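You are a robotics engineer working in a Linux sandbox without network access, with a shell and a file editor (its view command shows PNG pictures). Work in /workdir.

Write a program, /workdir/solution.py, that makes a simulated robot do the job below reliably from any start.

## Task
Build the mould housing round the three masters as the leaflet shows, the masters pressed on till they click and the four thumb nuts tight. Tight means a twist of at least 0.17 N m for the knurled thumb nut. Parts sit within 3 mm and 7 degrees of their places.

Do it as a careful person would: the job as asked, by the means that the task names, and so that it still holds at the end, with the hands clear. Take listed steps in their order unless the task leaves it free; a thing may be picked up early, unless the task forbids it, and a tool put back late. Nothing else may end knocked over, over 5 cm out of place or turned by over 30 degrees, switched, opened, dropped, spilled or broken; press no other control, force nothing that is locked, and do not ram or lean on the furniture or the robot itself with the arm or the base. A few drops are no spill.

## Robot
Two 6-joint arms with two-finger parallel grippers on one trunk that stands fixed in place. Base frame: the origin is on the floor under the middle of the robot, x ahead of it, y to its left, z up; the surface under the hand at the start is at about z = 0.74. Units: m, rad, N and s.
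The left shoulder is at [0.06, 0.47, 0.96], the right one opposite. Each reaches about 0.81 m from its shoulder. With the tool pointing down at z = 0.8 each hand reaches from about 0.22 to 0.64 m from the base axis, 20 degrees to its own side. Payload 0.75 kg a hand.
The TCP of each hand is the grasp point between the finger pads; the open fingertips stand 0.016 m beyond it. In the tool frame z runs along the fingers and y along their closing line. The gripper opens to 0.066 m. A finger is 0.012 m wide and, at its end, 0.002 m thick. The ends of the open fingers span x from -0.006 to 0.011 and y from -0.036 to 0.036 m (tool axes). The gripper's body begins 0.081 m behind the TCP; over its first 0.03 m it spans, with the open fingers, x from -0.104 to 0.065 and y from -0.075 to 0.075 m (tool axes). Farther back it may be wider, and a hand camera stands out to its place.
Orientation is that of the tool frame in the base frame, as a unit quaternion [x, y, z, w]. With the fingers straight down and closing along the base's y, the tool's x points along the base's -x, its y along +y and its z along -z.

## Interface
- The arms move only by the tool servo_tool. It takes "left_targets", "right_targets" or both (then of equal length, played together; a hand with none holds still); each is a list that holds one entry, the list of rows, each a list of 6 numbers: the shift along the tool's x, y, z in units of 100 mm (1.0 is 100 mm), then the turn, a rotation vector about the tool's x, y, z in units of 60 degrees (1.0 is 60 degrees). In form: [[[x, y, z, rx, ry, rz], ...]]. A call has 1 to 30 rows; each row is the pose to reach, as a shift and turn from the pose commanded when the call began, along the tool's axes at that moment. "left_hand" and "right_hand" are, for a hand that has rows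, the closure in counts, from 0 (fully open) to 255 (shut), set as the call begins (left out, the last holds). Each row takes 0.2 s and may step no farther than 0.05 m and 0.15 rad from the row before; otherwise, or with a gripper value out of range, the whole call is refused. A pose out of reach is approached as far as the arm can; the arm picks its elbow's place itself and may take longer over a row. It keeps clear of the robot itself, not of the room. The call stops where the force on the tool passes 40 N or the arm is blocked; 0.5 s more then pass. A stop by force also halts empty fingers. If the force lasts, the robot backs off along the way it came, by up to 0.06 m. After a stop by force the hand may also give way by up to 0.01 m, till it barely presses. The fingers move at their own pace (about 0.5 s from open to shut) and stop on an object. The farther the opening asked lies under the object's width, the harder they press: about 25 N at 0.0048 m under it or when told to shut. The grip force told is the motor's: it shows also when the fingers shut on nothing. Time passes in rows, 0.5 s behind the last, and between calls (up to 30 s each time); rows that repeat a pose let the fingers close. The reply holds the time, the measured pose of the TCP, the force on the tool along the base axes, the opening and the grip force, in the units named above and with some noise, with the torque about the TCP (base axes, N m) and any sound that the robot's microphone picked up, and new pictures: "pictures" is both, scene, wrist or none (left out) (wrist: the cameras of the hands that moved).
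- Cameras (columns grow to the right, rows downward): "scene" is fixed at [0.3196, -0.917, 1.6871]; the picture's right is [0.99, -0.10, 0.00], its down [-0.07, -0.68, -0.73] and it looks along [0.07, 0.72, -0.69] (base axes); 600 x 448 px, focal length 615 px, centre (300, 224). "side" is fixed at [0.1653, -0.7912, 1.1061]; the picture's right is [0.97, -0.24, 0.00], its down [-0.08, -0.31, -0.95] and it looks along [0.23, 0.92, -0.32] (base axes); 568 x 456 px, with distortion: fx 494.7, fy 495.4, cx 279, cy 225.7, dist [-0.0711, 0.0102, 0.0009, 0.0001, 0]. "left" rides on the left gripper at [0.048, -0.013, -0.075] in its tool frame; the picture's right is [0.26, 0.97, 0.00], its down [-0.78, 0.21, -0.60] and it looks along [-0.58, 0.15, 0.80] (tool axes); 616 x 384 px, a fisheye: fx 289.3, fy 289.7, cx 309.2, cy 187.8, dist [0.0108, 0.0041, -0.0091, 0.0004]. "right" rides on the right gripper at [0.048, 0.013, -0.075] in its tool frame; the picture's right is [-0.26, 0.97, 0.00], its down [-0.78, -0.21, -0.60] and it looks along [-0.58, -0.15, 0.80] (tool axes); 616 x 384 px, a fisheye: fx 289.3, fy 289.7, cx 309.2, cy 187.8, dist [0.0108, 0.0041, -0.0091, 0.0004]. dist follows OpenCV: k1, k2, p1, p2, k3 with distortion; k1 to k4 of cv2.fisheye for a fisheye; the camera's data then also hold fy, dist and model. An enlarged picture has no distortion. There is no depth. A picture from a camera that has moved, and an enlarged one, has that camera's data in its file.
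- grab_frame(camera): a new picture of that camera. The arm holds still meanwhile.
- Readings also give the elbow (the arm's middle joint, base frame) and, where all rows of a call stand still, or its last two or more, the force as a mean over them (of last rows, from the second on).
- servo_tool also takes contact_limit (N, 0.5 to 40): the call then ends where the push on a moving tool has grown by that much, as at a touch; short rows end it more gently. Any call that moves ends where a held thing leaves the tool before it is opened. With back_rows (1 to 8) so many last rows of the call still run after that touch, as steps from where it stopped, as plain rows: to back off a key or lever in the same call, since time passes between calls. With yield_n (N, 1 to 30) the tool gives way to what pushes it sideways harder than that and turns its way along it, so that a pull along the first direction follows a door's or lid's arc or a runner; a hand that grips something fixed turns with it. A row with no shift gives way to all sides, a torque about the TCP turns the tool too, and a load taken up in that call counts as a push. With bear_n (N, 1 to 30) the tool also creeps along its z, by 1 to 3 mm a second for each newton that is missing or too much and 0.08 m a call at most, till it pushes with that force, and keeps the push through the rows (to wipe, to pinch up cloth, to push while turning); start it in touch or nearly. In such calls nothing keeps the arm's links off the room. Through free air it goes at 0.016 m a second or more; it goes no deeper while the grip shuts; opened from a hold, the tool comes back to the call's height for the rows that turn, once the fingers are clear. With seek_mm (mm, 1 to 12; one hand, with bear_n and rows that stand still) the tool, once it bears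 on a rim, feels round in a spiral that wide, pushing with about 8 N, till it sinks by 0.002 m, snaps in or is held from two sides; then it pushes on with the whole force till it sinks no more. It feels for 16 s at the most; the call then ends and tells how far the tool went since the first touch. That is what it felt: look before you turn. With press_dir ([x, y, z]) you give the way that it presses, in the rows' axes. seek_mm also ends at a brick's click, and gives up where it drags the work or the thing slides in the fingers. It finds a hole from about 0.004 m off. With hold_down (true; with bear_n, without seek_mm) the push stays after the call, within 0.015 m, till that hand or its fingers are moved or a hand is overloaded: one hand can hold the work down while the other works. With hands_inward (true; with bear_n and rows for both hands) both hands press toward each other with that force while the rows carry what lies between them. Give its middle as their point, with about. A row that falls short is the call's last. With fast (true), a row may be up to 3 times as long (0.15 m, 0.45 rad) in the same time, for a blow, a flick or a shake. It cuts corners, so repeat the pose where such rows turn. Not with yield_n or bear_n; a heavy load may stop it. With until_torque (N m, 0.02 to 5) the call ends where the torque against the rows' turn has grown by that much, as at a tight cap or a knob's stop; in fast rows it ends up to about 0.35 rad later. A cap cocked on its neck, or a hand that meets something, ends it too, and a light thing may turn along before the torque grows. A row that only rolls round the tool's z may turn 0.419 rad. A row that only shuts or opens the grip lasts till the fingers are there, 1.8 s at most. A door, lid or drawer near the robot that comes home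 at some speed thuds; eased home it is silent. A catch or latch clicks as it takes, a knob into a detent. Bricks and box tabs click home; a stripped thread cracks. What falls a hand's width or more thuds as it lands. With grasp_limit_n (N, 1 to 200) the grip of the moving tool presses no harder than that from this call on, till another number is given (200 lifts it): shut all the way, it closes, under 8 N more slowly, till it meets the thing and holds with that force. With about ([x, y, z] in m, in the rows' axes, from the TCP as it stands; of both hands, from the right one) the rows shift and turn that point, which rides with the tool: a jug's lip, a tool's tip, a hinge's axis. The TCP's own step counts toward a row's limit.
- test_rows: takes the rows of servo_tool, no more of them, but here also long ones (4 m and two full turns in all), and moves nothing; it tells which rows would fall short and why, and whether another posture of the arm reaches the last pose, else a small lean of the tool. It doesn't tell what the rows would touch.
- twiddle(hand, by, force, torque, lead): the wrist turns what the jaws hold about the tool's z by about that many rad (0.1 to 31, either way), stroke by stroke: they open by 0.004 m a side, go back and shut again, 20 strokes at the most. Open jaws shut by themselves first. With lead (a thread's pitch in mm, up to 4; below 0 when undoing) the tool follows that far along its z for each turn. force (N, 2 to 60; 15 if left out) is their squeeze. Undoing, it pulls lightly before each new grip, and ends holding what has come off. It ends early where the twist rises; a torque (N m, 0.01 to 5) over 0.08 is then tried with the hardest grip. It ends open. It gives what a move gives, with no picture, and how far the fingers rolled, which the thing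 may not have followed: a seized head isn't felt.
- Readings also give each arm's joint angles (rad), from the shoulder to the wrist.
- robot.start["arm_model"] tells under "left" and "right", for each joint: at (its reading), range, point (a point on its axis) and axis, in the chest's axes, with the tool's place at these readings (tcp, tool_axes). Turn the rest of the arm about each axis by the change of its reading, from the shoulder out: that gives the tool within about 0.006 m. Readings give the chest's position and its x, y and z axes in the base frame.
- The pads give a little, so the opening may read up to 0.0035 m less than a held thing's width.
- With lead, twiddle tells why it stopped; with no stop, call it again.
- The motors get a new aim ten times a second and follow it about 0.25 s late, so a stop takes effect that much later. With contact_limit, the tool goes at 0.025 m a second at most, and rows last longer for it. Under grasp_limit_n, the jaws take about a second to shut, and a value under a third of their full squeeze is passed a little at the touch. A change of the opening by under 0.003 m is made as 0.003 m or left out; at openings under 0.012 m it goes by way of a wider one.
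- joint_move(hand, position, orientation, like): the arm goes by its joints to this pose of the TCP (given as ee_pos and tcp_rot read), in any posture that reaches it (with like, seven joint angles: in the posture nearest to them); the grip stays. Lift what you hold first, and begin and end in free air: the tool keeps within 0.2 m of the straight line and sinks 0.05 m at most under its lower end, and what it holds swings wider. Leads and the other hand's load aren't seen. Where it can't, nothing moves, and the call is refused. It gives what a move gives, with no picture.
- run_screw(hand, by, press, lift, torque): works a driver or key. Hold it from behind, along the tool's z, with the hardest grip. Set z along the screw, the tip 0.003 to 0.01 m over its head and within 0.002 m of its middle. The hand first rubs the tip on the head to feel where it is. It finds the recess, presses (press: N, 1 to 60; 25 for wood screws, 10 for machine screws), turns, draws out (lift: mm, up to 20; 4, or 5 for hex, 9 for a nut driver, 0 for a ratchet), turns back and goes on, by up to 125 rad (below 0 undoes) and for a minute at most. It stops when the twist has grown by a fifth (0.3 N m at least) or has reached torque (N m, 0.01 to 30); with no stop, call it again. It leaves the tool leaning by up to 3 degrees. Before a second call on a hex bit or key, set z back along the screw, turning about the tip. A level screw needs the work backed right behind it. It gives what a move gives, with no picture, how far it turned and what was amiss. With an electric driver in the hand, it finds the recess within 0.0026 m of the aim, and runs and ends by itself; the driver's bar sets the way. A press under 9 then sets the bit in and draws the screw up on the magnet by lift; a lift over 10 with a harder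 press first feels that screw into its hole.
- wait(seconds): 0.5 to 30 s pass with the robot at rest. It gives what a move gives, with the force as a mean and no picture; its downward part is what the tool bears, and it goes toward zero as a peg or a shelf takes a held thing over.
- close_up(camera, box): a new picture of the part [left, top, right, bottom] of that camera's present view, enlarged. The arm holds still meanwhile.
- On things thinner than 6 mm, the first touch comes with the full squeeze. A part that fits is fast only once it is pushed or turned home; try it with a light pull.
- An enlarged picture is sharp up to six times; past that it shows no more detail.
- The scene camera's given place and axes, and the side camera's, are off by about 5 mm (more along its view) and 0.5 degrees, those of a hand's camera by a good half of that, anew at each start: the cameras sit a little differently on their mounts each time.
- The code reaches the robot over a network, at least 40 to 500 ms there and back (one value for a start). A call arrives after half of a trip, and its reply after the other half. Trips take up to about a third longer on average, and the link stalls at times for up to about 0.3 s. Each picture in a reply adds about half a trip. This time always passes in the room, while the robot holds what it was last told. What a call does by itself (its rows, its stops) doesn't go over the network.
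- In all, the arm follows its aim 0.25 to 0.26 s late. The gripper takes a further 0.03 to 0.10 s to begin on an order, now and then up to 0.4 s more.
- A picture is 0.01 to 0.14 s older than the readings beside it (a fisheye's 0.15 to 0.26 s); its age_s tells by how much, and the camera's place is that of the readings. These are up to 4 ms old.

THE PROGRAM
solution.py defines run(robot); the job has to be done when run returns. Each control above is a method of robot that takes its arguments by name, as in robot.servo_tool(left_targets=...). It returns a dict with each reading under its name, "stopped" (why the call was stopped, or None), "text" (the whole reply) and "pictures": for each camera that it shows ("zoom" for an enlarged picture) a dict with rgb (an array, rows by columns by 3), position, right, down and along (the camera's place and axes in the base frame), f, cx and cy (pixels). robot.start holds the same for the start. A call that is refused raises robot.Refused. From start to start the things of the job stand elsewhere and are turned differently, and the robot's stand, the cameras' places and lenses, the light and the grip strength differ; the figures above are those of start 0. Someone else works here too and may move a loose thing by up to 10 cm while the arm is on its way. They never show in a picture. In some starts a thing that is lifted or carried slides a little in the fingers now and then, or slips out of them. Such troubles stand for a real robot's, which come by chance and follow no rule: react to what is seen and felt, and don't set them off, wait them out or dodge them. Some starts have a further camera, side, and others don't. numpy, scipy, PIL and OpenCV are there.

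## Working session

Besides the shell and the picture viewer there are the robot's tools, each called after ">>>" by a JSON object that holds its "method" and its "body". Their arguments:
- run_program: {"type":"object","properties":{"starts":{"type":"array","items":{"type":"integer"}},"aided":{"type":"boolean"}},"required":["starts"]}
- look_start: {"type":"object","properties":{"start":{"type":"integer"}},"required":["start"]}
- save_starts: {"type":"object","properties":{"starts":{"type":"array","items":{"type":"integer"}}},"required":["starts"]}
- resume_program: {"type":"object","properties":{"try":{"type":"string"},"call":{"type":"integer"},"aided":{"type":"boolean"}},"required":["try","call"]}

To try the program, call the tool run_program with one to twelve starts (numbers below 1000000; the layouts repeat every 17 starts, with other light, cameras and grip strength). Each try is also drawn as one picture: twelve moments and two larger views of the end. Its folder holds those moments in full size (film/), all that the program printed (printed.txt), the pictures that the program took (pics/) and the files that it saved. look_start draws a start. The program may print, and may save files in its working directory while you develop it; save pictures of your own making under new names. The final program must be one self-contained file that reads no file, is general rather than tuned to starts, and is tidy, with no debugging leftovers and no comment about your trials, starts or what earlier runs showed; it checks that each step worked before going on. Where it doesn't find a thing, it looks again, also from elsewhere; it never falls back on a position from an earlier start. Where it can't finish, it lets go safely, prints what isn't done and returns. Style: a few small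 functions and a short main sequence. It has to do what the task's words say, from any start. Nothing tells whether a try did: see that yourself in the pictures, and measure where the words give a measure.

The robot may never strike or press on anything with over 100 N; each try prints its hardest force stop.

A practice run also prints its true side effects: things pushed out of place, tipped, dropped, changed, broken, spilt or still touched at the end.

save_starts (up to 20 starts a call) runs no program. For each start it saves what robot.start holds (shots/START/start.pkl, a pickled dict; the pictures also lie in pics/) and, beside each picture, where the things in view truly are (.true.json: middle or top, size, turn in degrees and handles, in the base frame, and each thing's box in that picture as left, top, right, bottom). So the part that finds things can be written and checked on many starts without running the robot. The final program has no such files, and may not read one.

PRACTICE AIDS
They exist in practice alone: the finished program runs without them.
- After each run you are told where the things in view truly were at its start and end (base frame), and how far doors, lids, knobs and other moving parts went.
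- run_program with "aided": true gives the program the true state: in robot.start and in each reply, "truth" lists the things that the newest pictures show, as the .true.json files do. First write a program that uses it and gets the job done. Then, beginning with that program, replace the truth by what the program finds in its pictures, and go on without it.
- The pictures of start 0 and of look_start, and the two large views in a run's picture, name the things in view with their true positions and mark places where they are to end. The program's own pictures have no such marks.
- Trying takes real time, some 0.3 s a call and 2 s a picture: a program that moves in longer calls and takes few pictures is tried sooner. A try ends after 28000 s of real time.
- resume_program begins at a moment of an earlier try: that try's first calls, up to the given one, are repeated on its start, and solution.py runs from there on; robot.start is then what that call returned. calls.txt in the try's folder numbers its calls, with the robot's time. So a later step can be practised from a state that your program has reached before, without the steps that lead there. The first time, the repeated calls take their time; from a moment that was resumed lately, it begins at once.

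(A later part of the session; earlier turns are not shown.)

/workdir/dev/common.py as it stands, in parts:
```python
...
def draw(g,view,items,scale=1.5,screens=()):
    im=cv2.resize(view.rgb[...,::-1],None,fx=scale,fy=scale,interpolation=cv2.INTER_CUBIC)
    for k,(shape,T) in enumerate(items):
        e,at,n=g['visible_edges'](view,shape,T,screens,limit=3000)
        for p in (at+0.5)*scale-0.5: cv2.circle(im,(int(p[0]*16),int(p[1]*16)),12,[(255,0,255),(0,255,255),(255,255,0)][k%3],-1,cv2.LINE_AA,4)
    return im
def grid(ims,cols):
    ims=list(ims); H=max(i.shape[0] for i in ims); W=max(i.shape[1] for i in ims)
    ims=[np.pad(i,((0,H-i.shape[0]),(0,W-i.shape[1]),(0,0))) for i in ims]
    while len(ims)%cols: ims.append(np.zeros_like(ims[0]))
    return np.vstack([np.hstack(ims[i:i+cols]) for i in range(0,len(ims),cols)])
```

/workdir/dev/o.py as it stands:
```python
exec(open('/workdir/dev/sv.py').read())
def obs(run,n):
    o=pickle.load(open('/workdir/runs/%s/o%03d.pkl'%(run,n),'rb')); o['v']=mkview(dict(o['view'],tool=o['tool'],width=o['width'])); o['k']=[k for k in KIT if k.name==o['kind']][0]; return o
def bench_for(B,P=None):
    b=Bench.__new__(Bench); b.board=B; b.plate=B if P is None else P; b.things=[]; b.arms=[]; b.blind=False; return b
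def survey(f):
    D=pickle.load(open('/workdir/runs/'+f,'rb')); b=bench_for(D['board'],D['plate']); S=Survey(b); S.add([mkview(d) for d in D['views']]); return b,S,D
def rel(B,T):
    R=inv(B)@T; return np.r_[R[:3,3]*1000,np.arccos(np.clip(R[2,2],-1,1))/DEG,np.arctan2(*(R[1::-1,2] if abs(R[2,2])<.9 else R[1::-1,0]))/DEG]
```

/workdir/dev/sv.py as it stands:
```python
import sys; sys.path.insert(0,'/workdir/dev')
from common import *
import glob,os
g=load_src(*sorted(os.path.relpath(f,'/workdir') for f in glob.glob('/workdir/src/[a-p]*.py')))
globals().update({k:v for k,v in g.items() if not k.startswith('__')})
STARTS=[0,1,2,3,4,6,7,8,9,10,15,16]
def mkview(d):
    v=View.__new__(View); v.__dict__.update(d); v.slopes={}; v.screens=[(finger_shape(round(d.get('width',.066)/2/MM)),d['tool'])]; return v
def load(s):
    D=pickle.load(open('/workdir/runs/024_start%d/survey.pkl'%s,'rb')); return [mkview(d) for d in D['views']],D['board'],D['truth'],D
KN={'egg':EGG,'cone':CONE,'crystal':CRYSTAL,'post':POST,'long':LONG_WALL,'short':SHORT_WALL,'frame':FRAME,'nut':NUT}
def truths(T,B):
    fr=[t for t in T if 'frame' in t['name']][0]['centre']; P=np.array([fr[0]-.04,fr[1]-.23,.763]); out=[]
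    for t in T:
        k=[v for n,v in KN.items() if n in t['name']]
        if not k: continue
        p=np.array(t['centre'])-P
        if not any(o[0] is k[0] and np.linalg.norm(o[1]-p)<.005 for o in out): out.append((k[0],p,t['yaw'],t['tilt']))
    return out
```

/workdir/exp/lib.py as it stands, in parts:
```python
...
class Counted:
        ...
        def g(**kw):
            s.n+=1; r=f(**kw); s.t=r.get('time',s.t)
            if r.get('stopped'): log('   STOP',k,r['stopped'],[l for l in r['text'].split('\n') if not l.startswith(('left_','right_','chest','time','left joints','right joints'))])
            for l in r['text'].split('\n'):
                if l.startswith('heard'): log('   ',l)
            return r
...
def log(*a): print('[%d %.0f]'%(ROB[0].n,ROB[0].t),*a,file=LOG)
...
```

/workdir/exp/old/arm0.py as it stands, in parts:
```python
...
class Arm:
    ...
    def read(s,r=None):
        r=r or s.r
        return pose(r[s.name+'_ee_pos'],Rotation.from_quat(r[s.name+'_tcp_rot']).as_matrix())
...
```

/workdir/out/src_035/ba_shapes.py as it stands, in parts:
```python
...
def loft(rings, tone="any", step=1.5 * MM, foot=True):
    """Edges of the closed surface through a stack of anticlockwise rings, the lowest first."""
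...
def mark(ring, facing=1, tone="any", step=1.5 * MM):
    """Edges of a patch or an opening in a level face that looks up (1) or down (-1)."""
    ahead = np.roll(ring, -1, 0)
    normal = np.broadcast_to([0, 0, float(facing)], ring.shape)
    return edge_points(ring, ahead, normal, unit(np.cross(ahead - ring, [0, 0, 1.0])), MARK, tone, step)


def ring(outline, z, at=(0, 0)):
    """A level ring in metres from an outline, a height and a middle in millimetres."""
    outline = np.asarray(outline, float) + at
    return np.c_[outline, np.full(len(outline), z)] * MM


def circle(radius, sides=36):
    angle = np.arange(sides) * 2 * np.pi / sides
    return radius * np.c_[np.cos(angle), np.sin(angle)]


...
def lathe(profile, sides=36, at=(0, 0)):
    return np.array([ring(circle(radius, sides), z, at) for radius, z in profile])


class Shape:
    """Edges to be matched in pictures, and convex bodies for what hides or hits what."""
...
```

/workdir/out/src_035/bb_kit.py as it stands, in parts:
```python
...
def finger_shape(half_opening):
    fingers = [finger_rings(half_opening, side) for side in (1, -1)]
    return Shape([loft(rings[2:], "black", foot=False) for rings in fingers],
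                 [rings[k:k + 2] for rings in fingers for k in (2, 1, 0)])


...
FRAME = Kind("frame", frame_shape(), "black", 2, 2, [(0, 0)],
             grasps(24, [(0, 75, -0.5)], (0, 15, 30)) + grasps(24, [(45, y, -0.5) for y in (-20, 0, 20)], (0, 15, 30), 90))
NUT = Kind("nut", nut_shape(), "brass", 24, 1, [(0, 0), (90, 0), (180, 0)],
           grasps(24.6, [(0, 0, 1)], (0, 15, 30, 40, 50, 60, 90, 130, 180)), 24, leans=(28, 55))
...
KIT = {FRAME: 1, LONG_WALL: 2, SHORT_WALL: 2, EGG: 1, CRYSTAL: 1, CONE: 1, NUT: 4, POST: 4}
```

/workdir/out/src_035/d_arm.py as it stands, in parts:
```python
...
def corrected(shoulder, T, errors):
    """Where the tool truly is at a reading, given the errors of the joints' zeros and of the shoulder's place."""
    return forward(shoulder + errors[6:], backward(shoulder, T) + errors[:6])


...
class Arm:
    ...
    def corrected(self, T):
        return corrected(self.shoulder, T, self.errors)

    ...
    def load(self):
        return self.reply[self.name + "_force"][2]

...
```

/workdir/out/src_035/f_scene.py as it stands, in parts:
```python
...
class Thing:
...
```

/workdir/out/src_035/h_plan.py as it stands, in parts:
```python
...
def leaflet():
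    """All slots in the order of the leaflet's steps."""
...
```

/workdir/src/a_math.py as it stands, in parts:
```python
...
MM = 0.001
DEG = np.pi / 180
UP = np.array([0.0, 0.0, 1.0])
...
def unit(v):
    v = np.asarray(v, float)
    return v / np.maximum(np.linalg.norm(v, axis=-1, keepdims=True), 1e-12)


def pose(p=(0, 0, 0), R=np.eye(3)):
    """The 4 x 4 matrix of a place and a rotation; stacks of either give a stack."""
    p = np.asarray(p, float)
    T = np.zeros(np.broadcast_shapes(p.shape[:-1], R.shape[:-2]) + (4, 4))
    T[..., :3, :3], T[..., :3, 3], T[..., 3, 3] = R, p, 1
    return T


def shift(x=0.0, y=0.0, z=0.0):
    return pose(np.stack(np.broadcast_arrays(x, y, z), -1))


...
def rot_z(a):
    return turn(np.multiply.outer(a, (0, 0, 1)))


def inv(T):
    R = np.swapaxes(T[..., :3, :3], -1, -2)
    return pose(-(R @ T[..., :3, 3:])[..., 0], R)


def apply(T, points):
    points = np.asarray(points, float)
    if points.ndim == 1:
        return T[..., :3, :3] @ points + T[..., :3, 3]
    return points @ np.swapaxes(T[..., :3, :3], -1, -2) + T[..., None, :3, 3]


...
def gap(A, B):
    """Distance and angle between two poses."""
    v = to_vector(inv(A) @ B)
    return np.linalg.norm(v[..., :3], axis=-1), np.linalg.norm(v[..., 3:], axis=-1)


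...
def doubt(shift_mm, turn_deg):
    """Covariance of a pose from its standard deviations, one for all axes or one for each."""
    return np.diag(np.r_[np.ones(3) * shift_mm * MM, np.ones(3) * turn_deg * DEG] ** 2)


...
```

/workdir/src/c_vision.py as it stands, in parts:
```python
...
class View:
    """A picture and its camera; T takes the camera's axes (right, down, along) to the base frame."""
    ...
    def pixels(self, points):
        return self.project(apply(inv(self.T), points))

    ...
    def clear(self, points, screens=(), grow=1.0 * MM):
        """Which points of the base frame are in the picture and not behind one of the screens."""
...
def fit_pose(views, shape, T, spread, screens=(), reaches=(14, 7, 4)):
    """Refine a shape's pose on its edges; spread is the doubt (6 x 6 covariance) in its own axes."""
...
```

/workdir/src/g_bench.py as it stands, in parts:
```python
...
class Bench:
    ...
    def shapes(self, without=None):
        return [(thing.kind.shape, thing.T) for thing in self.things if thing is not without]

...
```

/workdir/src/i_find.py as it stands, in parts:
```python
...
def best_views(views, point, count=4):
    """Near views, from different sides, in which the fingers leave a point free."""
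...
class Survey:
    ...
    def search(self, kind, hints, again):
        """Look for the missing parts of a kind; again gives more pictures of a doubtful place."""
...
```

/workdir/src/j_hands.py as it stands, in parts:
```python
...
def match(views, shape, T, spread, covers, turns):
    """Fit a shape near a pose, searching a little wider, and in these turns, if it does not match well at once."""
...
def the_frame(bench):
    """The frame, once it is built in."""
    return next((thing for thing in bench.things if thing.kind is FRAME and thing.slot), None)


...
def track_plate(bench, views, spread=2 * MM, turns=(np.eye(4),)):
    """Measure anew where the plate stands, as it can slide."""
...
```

```bash
cd /workdir; cat > dev/t_track.py <<'E'
"""replay the slot pictures of the nut steps through track_plate"""
exec(open('/workdir/dev/o.py').read())
import re,glob
np.set_printoptions(precision=1,suppress=True,linewidth=200)
K={k.name:k for k in KIT}; FITS=[]
g['debug_plate']=lambda b,v,fit,c,s:FITS.append(fit)
def pictures(d):
    calls=[int(l.split()[0]) for l in open(d+'/calls.txt') if 'close_up' in l or 'grab_frame' in l]
    files=sorted((f for f in os.listdir(d+'/pics') if f.endswith('json') and not f.startswith('000')),key=lambda f:int(f.split('_')[0]))
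    assert len(calls)==len(files); return {c:d+'/pics/'+f[:-5] for c,f in zip(calls,files)}
def view_of(f,S,side,width):
    p=json.load(open(f+'.json')); p['rgb']=cv2.imread(f+'.png')[...,::-1].copy(); v=View(p)
    (mount,bias),(e,eye,*_)=S['mounts'][side],S['arms'][side]; sh=np.array([.06,.47*(1-2*side),.96])
    tool=corrected(sh,bias@v.T@inv(mount),e); v.T=tool@eye; v.screens=[(finger_shape(round(width/2/MM)),tool)]; return v
def looks(d):
    L=open(d+'/log.txt').read().split('\n'); P=pictures(d); S=pickle.load(open(d+'/state12.pkl','rb')); slot=0
    for i,l in enumerate(L):
        m=re.search(r'=== slot (\d+)',l)
        if m: slot=int(m[1])
        m=re.match(r'\[(\d+) \d+\]\s+(\d+) byframe',l)
        if not m or slot<12: continue
        c,n=int(m[1]),int(m[2]); pre='held' in L[i-1]
        if not pre and not re.search(r'%d nut  fit'%(n+2),L[i+2]): continue
        o=obs(d.split('/')[-1],n-1 if pre else n+2); fs=[P[c]] if 'zoom' in P[c] else [P[c-1],P[c]]
        if 'zoom' not in fs[0]: continue
        side=np.argmin([gap(view_of(fs[0],S,s,o['width']).T,o['v'].T)[0] for s in (0,1)])
        yield slot,n,pre,'hold' in L[i-1],o,[view_of(f,S,side,o['width']) for f in fs],L[i+1]
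if __name__=='__main__':
  for d in sorted(glob.glob('/workdir/runs/'+sys.argv[1])):
    S=pickle.load(open(d+'/state12.pkl','rb')); x=S['cal'][0]; B=pose(x[:3])@rot_z(x[3]); slots=leaflet()
    relation=inv(S['plate'])@[T for n,T,s in S['things'] if n=='frame'][0]; plate=S['plate']
    for slot,n,pre,hold,o,views,old in looks(d):
        b=bench_for(B,plate); b.things=[Thing(K[a],T) for a,T in o['things']]+[Thing(NUT,o['T'])]
        for t in b.things[:-1]:
            if gap(t.T,o['plate'])[0]<.12 and t.T[2,3]>.77: t.slot=1; t.T=plate@inv(o['plate'])@t.T
        fr=the_frame(b); fr.T=plate@relation; FITS.clear()
        try: track_plate(b,views)
        except Trouble as e: print('TROUBLE',e)
        plate=b.plate; relation=inv(plate)@fr.T; stud=apply(plate,slots[slot].T[:3,3]); s=unit(stud-views[0].T[:3,3]); sd=unit(np.cross(s,UP)); e=(o['T'][:3,3]-stud)*1000
        print(d[-8:],slot,n,'pre ' if pre else 'hold' if hold else 'post','th %2.0f'%(np.arccos(-s[2])/DEG),' '.join('%.2f/%d'%(f.support,f.count) for f in FITS),'plate',rel(B,plate)[[0,1,4]],'old',re.search(r'plate (.*)',old)[1],'stud-frame',(stud-apply(fr.T,apply(inv(relation@shift()),[0,0,0])*0)-apply(pose(R=plate[:3,:3]),slots[slot].T[:3,3]))[:2]*1000,'' if pre else 'nut side %.1f up %.1f'%(e@sd,e@np.cross(sd,s)),flush=True)
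E
time python3 dev/t_track.py '035_start[89][0579]' 2>&1 | cut -c1-200
```

```text
_start85 12 93 pre  th 33 0.53/105 0.74/111 plate [ 1.6 -0.4 -0. ] old [ 1.6 -0.4  0.   0.  -0. ] sup 0.74 111 stud-frame [ 0.1 -0.3] 
_start85 12 95 post th 35 0.52/278 0.62/143 plate [ 1.6 -0.6 -0.5] old [ 1.5 -0.6  0.   0.  -0.4] sup 0.62 146 stud-frame [-0.  -0.4] nut side -0.1 up 0.2
_start85 12 98 hold th 51 0.51/366 0.52/140 plate [ 0.8 -0.8  0.1] old [ 1.2 -0.6  0.   0.  -0.1] sup 0.48 140 stud-frame [-0.9 -0.7] nut side 0.1 up 0.2
_start85 13 112 pre  th 15 0.85/81 0.81/84 plate [ 2.  -0.7  0.3] old [ 1.8 -0.6  0.   0.   0.2] sup 0.81 84 stud-frame [1.7 1. ] 
_start85 13 114 post th  6 0.72/260 0.84/219 plate [ 2.  -0.   0.3] old [ 1.9 -0.1  0.   0.   0.2] sup 0.83 238 stud-frame [1.2 1.4] nut side 0.1 up 0.2
_start85 13 119 hold th 23 0.61/240 0.70/132 plate [1.8 0.5 0.4] old [1.8 0.5 0.  0.  0.4] sup 0.67 152 stud-frame [1.1 1.4] nut side -0.1 up 0.3
_start85 14 134 pre  th 34 0.66/190 0.87/247 plate [ 0.7 -0.5  0.2] old [ 0.7 -0.5  0.   0.   0.3] sup 0.89 230 stud-frame [1.3 1.3] 
_start85 14 136 post th 34 0.63/201 0.90/177 plate [ 0.9 -0.4  0.2] old [ 0.9 -0.4  0.   0.   0.3] sup 0.92 158 stud-frame [1.4 1.3] nut side 0.0 up 0.1
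_start85 14 139 hold th 23 0.53/88 0.91/123 plate [ 1.2 -0.3  0.2] old [ 1.2 -0.3  0.   0.   0.3] sup 0.94 112 stud-frame [1.6 1.2] nut side -0.0 up 0.0
_start85 15 154 pre  th 14 0.71/255 0.54/133 plate [ 1.5 -0.9  0.1] old [-1.5 -1.6  0.   0.   0.2] sup 0.53 132 stud-frame [1.4 1.1] 
_start85 15 156 post th  7 0.79/185 0.92/55 plate [-0.6 -1.2  1. ] old [-2.1 -2.8  0.   0.   1. ] sup 0.00 0 stud-frame [1.3 1.5] nut side 0.1 up 0.1
_start85 15 159 hold th 21 0.68/95 0.90/144 plate [-0.5 -0.8  0.9] old [-0.5 -0.8  0.   0.   0.9] sup 0.89 139 stud-frame [1.3 1.3] nut side -0.0 up 0.2
_start87 12 101 pre  th 49 0.69/96 0.73/82 plate [-0.3 -0.8 -0.2] old [-0.3 -0.9 -0.   0.  -0.1] sup 0.73 82 stud-frame [-0.6 -0.4] 
_start87 12 103 post th 47 0.73/144 0.00/0 plate [-0.4 -1.  -0.1] old [-0.6 -0.7 -0.   0.  -0.1] sup 0.00 0 stud-frame [-0.6 -0.4] nut side 0.1 up 0.2
_start87 12 106 hold th 62 0.48/434 0.50/149 plate [-0.1 -1.7 -0.1] old [-0.1 -1.7 -0.   0.  -0.1] sup 0.50 143 stud-frame [-0.8 -0.7] nut side -0.3 up 0.2
_start87 13 120 pre  th 17 0.73/118 0.81/115 plate [0.5 0.1 0.1] old [ 0.5  0.1 -0.   0.   0.1] sup 0.80 116 stud-frame [1.3 1.7] 
_start87 13 122 post th 21 0.67/312 0.78/152 plate [-1.7  0.6 -0. ] old [-1.7  0.5 -0.1  0.  -0. ] sup 0.76 171 stud-frame [1.3 1.9] nut side -0.4 up 0.3
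_start87 13 125 hold th 22 0.57/262 0.73/139 plate [-2.1  0.   0. ] old [-2.1  0.  -0.1  0.   0. ] sup 0.69 163 stud-frame [1.4 1.6] nut side 0.1 up 0.1
_start87 14 139 pre  th 48 0.65/269 0.88/283 plate [-2.  -1.  -0.4] old [-2.  -0.9 -0.1  0.  -0.4] sup 0.91 261 stud-frame [1.5 1.1] 
_start87 14 141 post th 45 0.62/273 0.90/205 plate [-4.9 -3.6 -0.4] old [-4.9 -3.6 -0.1  0.  -0.4] sup 0.93 186 stud-frame [1.5 1.1] nut side -0.2 up 0.1
_start87 14 144 hold th 56 0.60/343 0.89/173 plate [-5.5 -3.5 -0.3] old [-5.6 -3.5 -0.1  0.  -0.3] sup 0.93 160 stud-frame [1.4 1.1] nut side -0.1 up 0.1
_start87 15 162 pre  th 18 0.79/80 0.82/100 plate [-3.7 -0.4 -0.5] old [-3.8 -2.1 -0.1  0.  -0.6] sup 0.78 98 stud-frame [1.5 1.7] 
_start87 15 164 post th 22 0.70/155 0.00/0 plate [-2.9 -0.5 -0.6] old [-5.3 -2.4 -0.1  0.  -0.9] sup 0.00 0 stud-frame [1.5 1.7] nut side -0.0 up 0.0
_start87 15 167 hold th 22 0.79/111 0.89/133 plate [-3.2 -0.9 -0.8] old [-3.2 -1.  -0.1  0.  -0.8] sup 0.89 128 stud-frame [1.5 1.4] nut side 0.1 up 0.0
_start90 12 86 pre  th 31 0.67/99 0.75/106 plate [-0.3 -0.8  0.1] old [-0.3 -0.8 -0.   0.   0.1] sup 0.75 106 stud-frame [-0.5  1. ] 
_start90 12 88 post th 31 0.55/240 0.61/107 plate [ 0.4 -0.8 -0.3] old [ 0.3 -0.8 -0.   0.  -0.3] sup 0.61 130 stud-frame [-0.4  1.1] nut side 0.1 up -0.2
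_start90 12 91 hold th 49 0.49/298 0.57/89 plate [ 0.8 -0.1 -0.8] old [ 0.7 -0.1 -0.   0.  -0.8] sup 0.55 98 stud-frame [0.3 1.7] nut side 0.3 up -0.3
_start90 13 105 pre  th 34 0.66/131 0.68/110 plate [1.2 1.5 0.3] old [ 1.4  1.4 -0.   0.   0.4] sup 0.69 107 stud-frame [0.5 1.8] 
_start90 13 107 post th 36 0.56/278 0.74/142 plate [2.4 0.6 0.8] old [ 1.1  1.1 -0.   0.   0.2] sup 0.66 135 stud-frame [1.1 1.3] nut side 0.0 up 0.2
_start90 13 110 hold th 24 0.53/265 0.65/154 plate [2.5 0.4 0.9] old [ 2.4  0.4 -0.   0.   0.9] sup 0.66 146 stud-frame [1.1 1.3] nut side -0.1 up 0.2
_start90 14 125 pre  th 13 0.66/251 0.54/126 plate [ 1.  -0.6  0.9] old [-2.2 -2.5  0.   0.   0.9] sup 0.58 74 stud-frame [1.4 1.2] 
_start90 14 128 pre  th 10 0.68/218 0.51/82 plate [-0.  -0.8  0.5] old [-2.5 -0.1  0.   0.   0.2] sup 0.00 0 stud-frame [1.4 1.4] 
_start90 14 136 pre  th 25 0.81/104 0.78/85 plate [-1.8 -0.9  0.3] old [-1.8 -0.8  0.   0.   0.3] sup 0.78 86 stud-frame [1.6 1.1] 
_start90 14 138 post th 10 0.87/159 0.95/40 plate [-1.2 -0.5  0.3] old [-1.4 -0.4  0.   0.   0.4] sup 0.88 58 stud-frame [1.6 1.4] nut side -7.8 up -0.3
_start90 14 146 pre  th 56 0.66/240 0.69/223 plate [-0.5 -1.4  0.3] old [-0.5 -1.4  0.   0.   0.3] sup 0.67 218 stud-frame [1.6 1.1] 
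_start90 14 148 post th 52 0.74/316 0.74/136 plate [-0.3  0.   0.3] old [-0.3 -0.1  0.   0.   0.3] sup 0.76 154 stud-frame [1.5 1.9] nut side -5.4 up 1.7
_start90 14 153 hold th 23 0.73/92 0.93/92 plate [-0.6 -0.9  0.4] old [-0.6 -0.9  0.   0.   0.4] sup 0.95 87 stud-frame [1.3 1.3] nut side -5.2 up -1.6
_start90 14 168 pre  th 56 0.67/110 0.83/81 plate [-0.8 -0.7  0.4] old [-3.5 -0.7  0.   0.   0. ] sup 0.63 79 stud-frame [1.8 1.1] 
_start90 14 170 post th 54 0.63/389 0.68/82 plate [-0.5 -0.7  0.4] old [-1.1 -0.9 -0.   0.   0. ] sup 0.68 77 stud-frame [1.8 1.4] nut side 1.7 up -2.3
_start90 14 173 hold th 26 0.69/72 0.93/69 plate [-0.1 -1.   0.3] old [-0.1 -1.  -0.   0.   0.4] sup 0.95 64 stud-frame [1.4 1.4] nut side -1.8 up -4.8
_start90 14 182 pre  th 17 0.85/77 0.64/74 plate [-0.5 -1.2  0.3] old [-0.7 -1.   0.   0.   0.5] sup 0.64 74 stud-frame [1.4 1. ] 
_start90 14 184 post th 22 0.76/138 0.00/0 plate [-2.2 -2.2 -0.2] old [-4.7 -1.   0.   0.  -0.4] sup 0.00 0 stud-frame [1.4 1. ] nut side -0.1 up 0.2
_start90 14 187 hold th 21 0.75/102 0.92/104 plate [-1.9 -2.3 -0. ] old [-1.9 -2.3  0.   0.  -0. ] sup 0.94 100 stud-frame [1.4 1.4] nut side 0.3 up 0.2
_start95 12 104 pre  th 25 0.74/52 0.68/78 plate [-1.   0.9  0. ] old [-1.   0.9 -0.   0.   0. ] sup 0.69 78 stud-frame [-0.3 -0. ] 
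_start95 12 106 post th 12 0.44/165 0.63/85 plate [0.2 0.5 0.3] old [ 0.3  0.5 -0.   0.   0.3] sup 0.63 85 stud-frame [-0.3 -0. ] nut side 0.6 up 0.6
_start95 12 109 hold th 60 0.53/385 0.48/145 plate [-0.1 -2.2 -0. ] old [-0.1 -2.8 -0.1  0.   0. ] sup 0.50 144 stud-frame [-0.5 -2.4] nut side -1.3 up 0.4
_start95 13 122 pre  th 23 0.75/67 0.76/98 plate [ 0.8 -1.  -0.9] old [ 1.  -1.1 -0.1  0.  -0.7] sup 0.75 98 stud-frame [1.  1.4] 
_start95 13 124 post th 11 0.66/243 0.70/151 plate [ 1.7 -0.8 -1. ] old [ 1.7 -0.8 -0.1  0.  -0.9] sup 0.70 161 stud-frame [1.6 1.4] nut side 0.2 up -0.2
_start95 13 127 hold th 52 0.61/281 0.37/85 plate [ 2.1 -1.2 -1. ] old [ 1.9 -1.2 -0.1  0.  -0.8] sup 0.33 105 stud-frame [1.6 1.4] nut side 0.0 up -0.2
_start95 14 140 pre  th 45 0.73/246 0.87/248 plate [ 0.3 -4.1 -1.8] old [ 0.3 -4.1 -0.1  0.  -1.8] sup 0.89 233 stud-frame [1.1 0.9] 
_start95 14 142 post th 45 0.74/211 0.89/157 plate [ 0.3 -4.1 -1.8] old [ 0.2 -4.1 -0.1  0.  -1.8] sup 0.90 154 stud-frame [1.1 0.8] nut side -0.1 up 0.2
_start95 14 145 hold th 55 0.70/258 0.89/133 plate [ 0.6 -3.5 -1.7] old [ 0.6 -3.5 -0.1  0.  -1.7] sup 0.91 129 stud-frame [1.  0.6] nut side -0.2 up -0.0
_start95 15 163 pre  th 31 0.62/162 0.88/207 plate [-0.6 -2.4 -1.3] old [-0.6 -2.4 -0.1  0.  -1.3] sup 0.88 214 stud-frame [1.4 1.4] 
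_start95 15 165 post th 33 0.81/128 0.91/120 plate [-0.3 -2.3 -1.3] old [-0.3 -2.3 -0.1  0.  -1.3] sup 0.90 131 stud-frame [1.3 1.4] nut side 0.2 up 0.2
_start95 15 168 hold th 24 0.78/91 0.91/111 plate [-0.6 -2.7 -1.3] old [-0.5 -2.7 -0.1  0.  -1.3] sup 0.88 127 stud-frame [1.3 1.3] nut side 0.1 up -0.1
_start97 12 99 pre  th 46 0.58/97 0.58/94 plate [ 0.2 -0.4 -0.3] old [ 0.2 -0.4 -0.1  0.  -0.3] sup 0.58 94 stud-frame [-0.7  1.9] 
_start97 12 101 post th 47 0.62/148 0.00/0 plate [ 0.4 -0.6 -0.1] old [ 0.6 -0.9 -0.1  0.  -0.1] sup 0.00 0 stud-frame [-0.7  1.9] nut side 0.1 up 0.1
_start97 12 104 hold th 51 0.62/338 0.58/109 plate [ 1.3 -0.4 -0.5] old [ 1.1 -0.5 -0.1  0.  -0.4] sup 0.55 107 stud-frame [-0.3  1.1] nut side -0.0 up 0.0
_start97 13 119 pre  th 48 0.59/99 0.56/105 plate [ 3.  -1.  -0.2] old [ 3.4 -1.2 -0.1  0.   0.1] sup 0.57 105 stud-frame [0.5 2.4] 
_start97 13 121 post th 46 0.55/292 0.69/51 plate [ 4.1 -1.8  0.5] old [ 4.2 -1.7 -0.   0.   0.5] sup 0.64 63 stud-frame [1.3 2.2] nut side -0.0 up 0.3
_start97 13 124 hold th 23 0.47/233 0.66/150 plate [ 3.7 -1.1  0.5] old [ 3.7 -1.1 -0.   0.   0.4] sup 0.63 170 stud-frame [1.3 1.9] nut side 0.2 up 0.2
_start97 14 138 pre  th 32 0.72/196 0.88/264 plate [ 2.5 -2.1  0.2] old [ 2.5 -2.1 -0.   0.   0.3] sup 0.88 252 stud-frame [1.  1.1] 
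_start97 14 140 post th 34 0.67/190 0.91/164 plate [ 2.5 -2.4  0.1] old [ 2.5 -2.4 -0.   0.   0.2] sup 0.91 164 stud-frame [0.9 1. ] nut side 0.0 up 0.2
_start97 14 143 hold th 43 0.73/204 0.90/180 plate [ 2.8 -2.2  0.1] old [ 2.8 -2.2 -0.   0.   0.1] sup 0.89 182 stud-frame [0.8 0.7] nut side -0.0 up 0.0
_start97 15 156 pre  th 25 0.69/108 0.77/126 plate [ 0.9 -1.9 -0. ] old [ 0.9 -1.9  0.   0.  -0. ] sup 0.77 127 stud-frame [1.1 1.4] 
_start97 15 158 post th 12 0.68/90 0.91/98 plate [ 1.2 -2.   0.1] old [ 1.1 -2.   0.   0.   0. ] sup 0.92 90 stud-frame [1.3 1.3] nut side -0.1 up -0.0
_start97 15 161 hold th 24 0.58/68 0.89/130 plate [ 1.2 -1.6  0. ] old [ 1.2 -1.6  0.   0.   0. ] sup 0.89 122 stud-frame [1.5 1.5] nut side 0.2 up 0.1
_start99 12 96 pre  th 47 0.69/95 0.74/84 plate [ 0.6  0.1 -0. ] old [ 0.6  0.1  0.   0.  -0. ] sup 0.74 84 stud-frame [-0.8 -0.8] 
_start99 12 98 post th 47 0.73/141 0.00/0 plate [ 1.  -0.1 -0. ] old [ 1.   0.3  0.   0.  -0.1] sup 0.00 0 stud-frame [-0.8 -0.8] nut side -0.0 up 0.1
_start99 12 101 hold th 57 0.39/409 0.49/159 plate [ 0.6 -1.3  0.2] old [ 0.7 -1.2  0.   0.   0.2] sup 0.48 159 stud-frame [-0.8 -0.8] nut side -0.2 up 0.2
_start99 13 119 pre  th 18 0.62/127 0.75/188 plate [ 2.1 -1.2  0.5] old [ 2.1 -5.1  0.   0.   0.4] sup 0.52 157 stud-frame [1.6 1.5] 
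_start99 13 121 post th 22 0.66/288 0.89/75 plate [ 2.3 -1.3  0.5] old [ 2.2 -1.3  0.   0.   0.4] sup 0.83 85 stud-frame [1.4 1.7] nut side -6.6 up -2.7
_start99 13 129 pre  th 33 0.69/91 0.75/96 plate [ 2.4 -1.2  0.4] old [ 2.2 -1.1  0.   0.   0.3] sup 0.75 106 stud-frame [1.5 1.5] 
_start99 13 131 post th 34 0.66/254 0.77/138 plate [ 2.6 -1.1  0.4] old [ 2.6 -1.1 -0.   0.   0.4] sup 0.76 142 stud-frame [1.4 1.6] nut side 7.5 up -5.2
_start99 13 139 pre  th  6 0.89/82 0.89/117 plate [ 2.3 -1.3  0.4] old [ 2.3 -1.3 -0.   0.   0.4] sup 0.89 125 stud-frame [1.5 1.5] 
_start99 13 141 post th  9 0.68/361 0.84/226 plate [ 2.3 -2.7  0.5] old [ 2.3 -2.8 -0.   0.   0.6] sup 0.82 282 stud-frame [1.4 1.4] nut side 0.2 up 0.3
_start99 13 144 hold th 22 0.59/232 0.73/134 plate [ 2.2 -2.8  0.6] old [ 2.1 -2.9 -0.   0.   0.6] sup 0.71 153 stud-frame [1.4 1.6] nut side 0.2 up 0.2
_start99 14 159 pre  th  7 0.84/91 0.83/89 plate [ 0.2 -3.8  0.3] old [-1.1 -3.8 -0.   0.   0.4] sup 0.78 89 stud-frame [1.2 1.4] 
_start99 14 161 post th 11 0.73/258 0.80/148 plate [ 0.5 -3.7  0.1] old [ 0.4 -3.7 -0.   0.   0.1] sup 0.80 144 stud-frame [1.3 1.4] nut side -0.2 up 0.2
_start99 14 164 hold th 43 0.54/225 0.88/204 plate [ 0.9 -4.3  0.1] old [ 0.9 -4.3 -0.   0.   0.1] sup 0.92 173 stud-frame [1.3 0.9] nut side -0.0 up 0.3
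_start99 15 177 pre  th 60 0.57/157 0.62/87 plate [ 2.  -2.5  0.4] old [ 1.5 -2.9 -0.   0.   0.1] sup 0.65 82 stud-frame [1.1 1.4] 
_start99 15 179 post th 53 0.61/275 0.53/19 plate [ 2.2 -2.2  0.3] old [ 0.3 -4.  -0.   0.   0.3] sup 0.00 0 stud-frame [1.1 1.4] nut side 0.0 up 0.7
_start99 15 182 hold th 21 0.72/87 0.92/120 plate [ 0.6 -3.6  0.1] old [ 0.6 -3.6 -0.   0.   0.1] sup 0.91 129 stud-frame [1.4 1.4] nut side 0.1 up 0.2
real	0m11.023s
user	0m10.992s
sys	0m0.136s
```

```bash
cd /workdir; cat > /tmp/db2.py <<'E'
__name__='x'; exec(open('/workdir/dev/t_track.py').read())
data=[]
for d in sorted(glob.glob('/workdir/runs/035_start*')):
    S=pickle.load(open(d+'/state12.pkl','rb')); x=S['cal'][0]; B=pose(x[:3])@rot_z(x[3]); slots=leaflet()
    relation=inv(S['plate'])@[T for n,T,s in S['things'] if n=='frame'][0]; plate=S['plate']
    for slot,n,pre,hold,o,views,old in looks(d):
        b=bench_for(B,plate); b.things=[Thing(K[a],T) for a,T in o['things']]+[Thing(NUT,o['T'])]
        for t in b.things[:-1]:
            if gap(t.T,o['plate'])[0]<.12 and t.T[2,3]>.77: t.slot=1; t.T=plate@inv(o['plate'])@t.T
        fr=the_frame(b); fr.T=plate@relation; FITS.clear()
        try: track_plate(b,views)
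        except Trouble as e: print('TROUBLE',e)
        plate=b.plate; relation=inv(plate)@fr.T; stud=apply(plate,slots[slot].T[:3,3]); s=unit(stud-views[0].T[:3,3]); e=(o['T'][:3,3]-stud)*1000
        cov=b.shapes(b.things[-1])
        f6=fit_pose(views,FRAME.shape,fr.T,doubt(3,1),b.shapes(fr),(7,4,4)); stud6=apply(f6.T@inv(fr.T),stud)
        if not pre and np.linalg.norm(np.cross(e,s))<1.2: data.append((d[-8:],n,o['v'],plate@slots[slot].T,cov,stud6,hold))
        elif not pre: print(d[-8:],slot,n,'off %.1f'%np.linalg.norm(np.cross(e,s)))
        if pre and np.linalg.norm(relation[:2,3])>.0027: print(d[-8:],slot,n,'relation',relation[:2,3]*1000)
def nut_shape(R,lo=-2.5,hi=6.5):
    disc, collar = lathe([(R, lo), (R, hi)]), lathe([(6.7, -6.5), (6.7, lo)])
    bores = [mark(ring(circle(2.73, 24), z), end) for z,end in ((hi,1), (-6.5,-1))]
    return Shape([loft(disc, "brass"), loft(collar)] + bores, [disc[:, ::2], collar[:, ::3]])
np.set_printoptions(precision=2)
print(len(data))
for par in [(12.3,),(12.4,),(12.5,),(12.6,),(12.45,-2.8),(12.45,-2.2)]:
    sh=nut_shape(*par); r=[]
    for name,n,v,T0,cov,stud6,hold in data:
        f=fit_pose([v],sh,T0,doubt(5,(.3,.3,.01)),cov,(14,7,4,4)); s=unit(T0[:3,3]-v.T[:3,3]); e=(f.T[:3,3]-T0[:3,3])*1000; e6=(f.T[:3,3]-stud6)*1000; sd=unit(np.cross(s,UP)); up=np.cross(sd,s)
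        r.append((e@s,e@sd,e@up,e6@s,e6@sd,e6@up,f.support))
    r=np.array(r); print(par,np.median(r,0),1.48*np.median(abs(r-np.median(r,0)),0))
ims=[cv2.resize(draw(g,v,[],1),(400,400)) for name,n,v,T0,cov,s6,hold in data[::11]][:8]; cv2.imwrite('/workdir/out/t.jpg',grid(ims,4))
E
time python3 /tmp/db2.py
```

```text
start100 15 153 off 2.1
start101 13 127 off 9.4
start101 14 156 off 2.3
start101 14 171 off 3.3
_start90 14 138 off 7.8
_start90 14 148 off 5.7
_start90 14 153 off 5.4
_start90 14 170 off 2.9
_start90 14 173 off 5.1
_start95 12 109 off 1.3
_start96 14 135 off 4.7
_start96 15 164 off 2.9
_start99 13 121 off 7.2
_start99 13 131 off 9.2
93
(12.3,) [-1.46 -0.01  0.14 -1.86 -0.02  0.19  0.68] [1.1  0.14 0.14 1.18 0.18 0.19 0.04]
(12.4,) [-0.7  -0.01  0.16 -0.95 -0.01  0.2   0.68] [1.1  0.14 0.14 1.3  0.15 0.19 0.04]
(12.5,) [ 0.11 -0.01  0.18 -0.12 -0.    0.23  0.68] [1.1  0.14 0.14 1.25 0.16 0.19 0.04]
(12.6,) [ 0.9  -0.01  0.2   0.79 -0.    0.25  0.68] [1.14 0.15 0.13 1.3  0.18 0.19 0.04]
(12.45, -2.8) [ 0.1  -0.01  0.19 -0.35  0.    0.24  0.68] [0.98 0.14 0.12 1.2  0.16 0.2  0.04]
(12.45, -2.2) [-0.45 -0.01  0.15 -0.7  -0.01  0.19  0.68] [1.09 0.15 0.14 1.23 0.16 0.19 0.04]
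real	0m30.700s
user	0m30.435s
sys	0m0.332s
```

View /workdir/out/t.jpg

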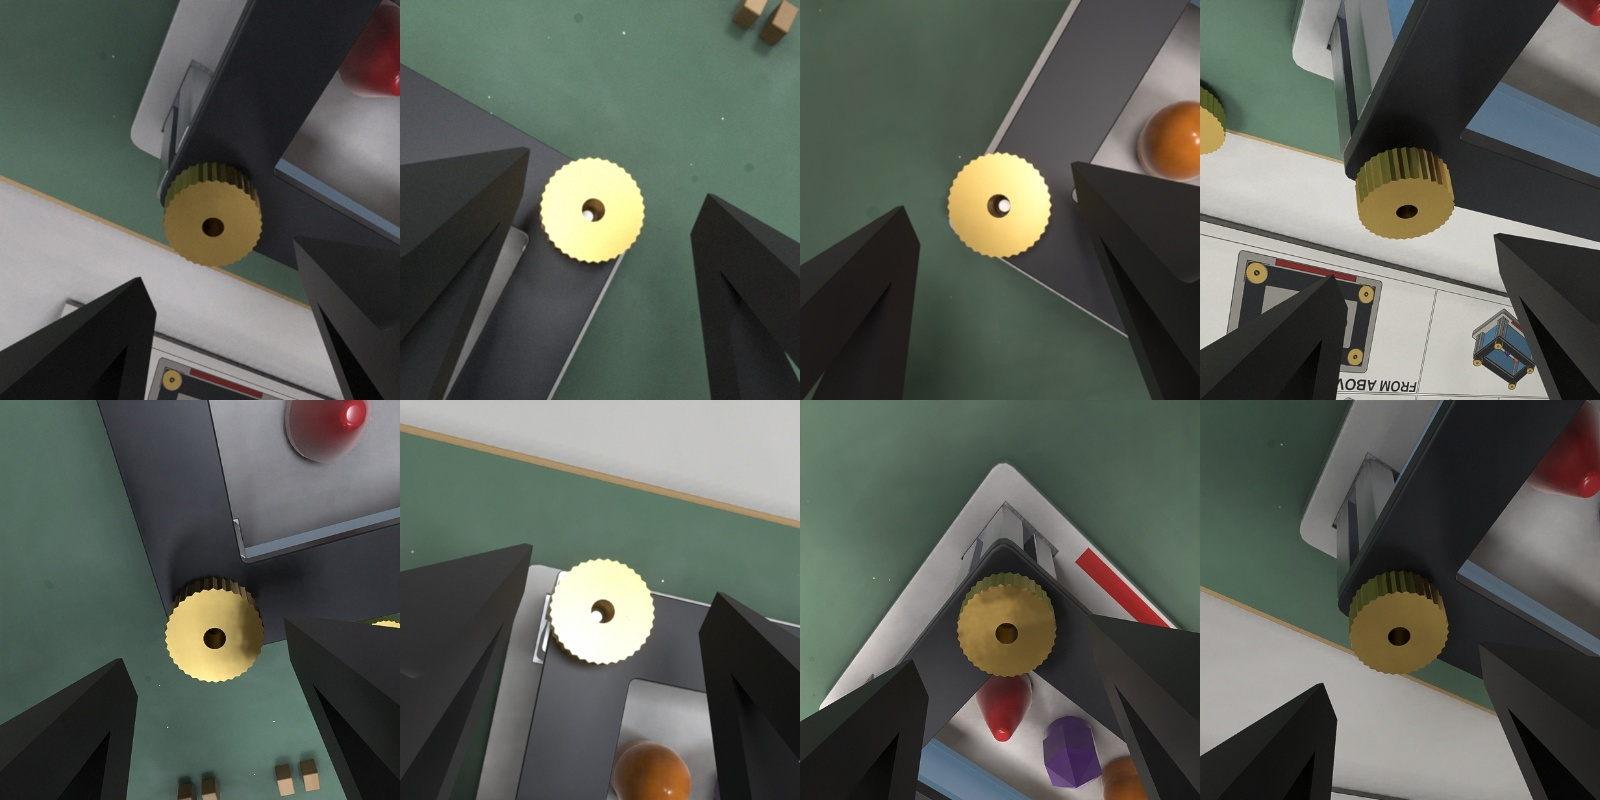

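```bash
cd /workdir/runs/035_start90; grep -n -E "=== slot 15" -A60 log.txt | cut -c1-200 | grep -v -E "nut  fit|byframe|plate \[" | head -50; head -3 log.txt | cut -c1-200; grep "plate \[" log.txt | head -2; ls survey*
```

```text
351:[1744 2390] === slot 15 nut
352-[1744 2390]  plan nut [-59. -46.   0.  90.   1.]  cost inf left angle 0 w 25 cpu 175
353-[1744 2390] TROUBLE carry:2156 < seat:2166 < fill:2184 < persist:2233 no way is found to take the nut to its place
356-[1780 2460] STOCK 12 views; missing [] cpu 181
357-[1780 2460]    nut [-62, -48, 0, 90, -3]
358-[1780 2460]  plan nut [-62. -48.   0.  90.  -3.]  cost inf left angle 0 w 25 cpu 183
359-[1780 2460] TROUBLE carry:2156 < seat:2166 < fill:2184 < persist:2233 no way is found to take the nut to its place
362-[1810 2520] STOCK 12 views; missing [] cpu 189
363-[1810 2520]    nut [-62, -48, 0, 90, -6]
364-[1810 2520]  plan nut [-62. -48.   0.  90.  -6.]  cost inf left angle 0 w 25 cpu 191
365-[1810 2520] TROUBLE carry:2156 < seat:2166 < fill:2184 < persist:2233 no way is found to take the nut to its place
368-[1840 2581] STOCK 12 views; missing [] cpu 196
369-[1840 2581]    nut [-62, -42, 0, 90, -2]
370-[1840 2581]  plan nut [-62. -42.   0.  90.  -2.]  cost inf left angle 0 w 25 cpu 198
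371-[1840 2581] TROUBLE carry:2156 < seat:2166 < fill:2184 < persist:2233 no way is found to take the nut to its place
374-[1870 2641] STOCK 12 views; missing [] cpu 205
375-[1870 2641]    nut [-62, -41, 0, 90, -3]
376-[1870 2641]  plan nut [-62. -41.   0.  90.  -3.]  cost inf left angle 0 w 25 cpu 206
377-[1870 2641] TROUBLE carry:2156 < seat:2166 < fill:2184 < persist:2233 no way is found to take the nut to its place
380-[1900 2702] STOCK 12 views; missing [] cpu 212
381-[1900 2702]    nut [-62, -41, 0, 90, -4]
382-[1900 2702]  plan nut [-62. -41.   0.  90.  -4.]  cost inf left angle 0 w 25 cpu 214
383-[1900 2702] TROUBLE carry:2156 < seat:2166 < fill:2184 < persist:2233 no way is found to take the nut to its place
386-[1930 2762] STOCK 12 views; missing [] cpu 220
387-[1930 2762]    nut [-62, -42, 0, 90, -5]
388-[1930 2762]  plan nut [-62. -42.   0.  90.  -5.]  cost inf left angle 0 w 25 cpu 222
389-[1930 2762] TROUBLE carry:2156 < seat:2166 < fill:2184 < persist:2233 no way is found to take the nut to its place
390-[1930 2762] GAVE UP enough
[71 135] STOCK 12 views; missing [] cpu 42
[71 135]    frame [39, 231, 3, 0, 0]; short wall [-86, -225, 10, 0, 0]; short wall [-31, -225, 10, 0, 0]; long wall [24, -225, 10, 0, 0]; long wall [79, -224, 10, 0, 0]; egg [-136, -20, 5, 0, 1]; crys
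[71 135] plate [472.3  37.1 763.1   0.    0.   -0.4] res 0.94
[71 135] plate [472.3  37.1 763.1   0.    0.   -0.4] res 0.94
[91 178]    4 plate [-0.   0.1 -0.   0.  -0.1] sup 0.64 213
survey1257.pkl
survey1343.pkl
survey1419.pkl
survey1475.pkl
survey1605.pkl
survey1780.pkl
survey1810.pkl
survey1840.pkl
survey1870.pkl
survey1900.pkl
survey1930.pkl
survey279.pkl
survey71.pkl
```

```bash
cd /workdir; grep -E "STOCK" -A1 runs/035_start90/log.txt | cut -c1-150 | tail -28 | head -14; cat > /tmp/s90.py <<'E'
exec(open('/workdir/dev/o.py').read())
D=pickle.load(open('/workdir/runs/035_start90/survey1780.pkl','rb')); views=[mkview(d) for d in D['views']]; B=D['board']
nut=[T for n,T,s in D['things'] if n=='nut' and not s][0]; true=apply(B,(.013,-.128,-.005)); ims=[]
for p in (nut[:3,3],true):
    for v in best_views(views,p):
        c=v.pixels(p); im=draw(g,v,[(NUT.shape,nut)],4); c=np.clip((c*4).astype(int),200,np.array(im.shape[1::-1])-200); ims.append(im[c[1]-200:c[1]+200,c[0]-200:c[0]+200])
cv2.imwrite('out/t.jpg',grid(ims,4))
E
python3 /tmp/s90.py; ls runs/035_start90 | grep -v -E "^(s|o)[0-9]|survey|state"
```

```text
[1343 1767]    nut [-60, -48, 0, 90, 11]; nut [-56, -78, 63, 90, -180]
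--
[1419 1883] STOCK 12 views; missing [] cpu 138
[1419 1883]    nut [-59, -48, 0, 90, 9]; nut [-49, -73, 61, 9, 1]
--
[1475 1995] STOCK 12 views; missing [] cpu 150
[1475 1995]    nut [-59, -48, 0, 90, 6]; nut [-93, -61, -6, 0, -3]
--
[1605 2189] STOCK 12 views; missing [] cpu 167
[1605 2189]    nut [-59, -46, 0, 90, 1]; nut [-49, -77, 62, 13, -166]
--
[1780 2460] STOCK 12 views; missing [] cpu 181
[1780 2460]    nut [-62, -48, 0, 90, -3]
--
calls.txt
film
film.png
log.txt
pics
printed.txt
solution.py
steps.txt
```

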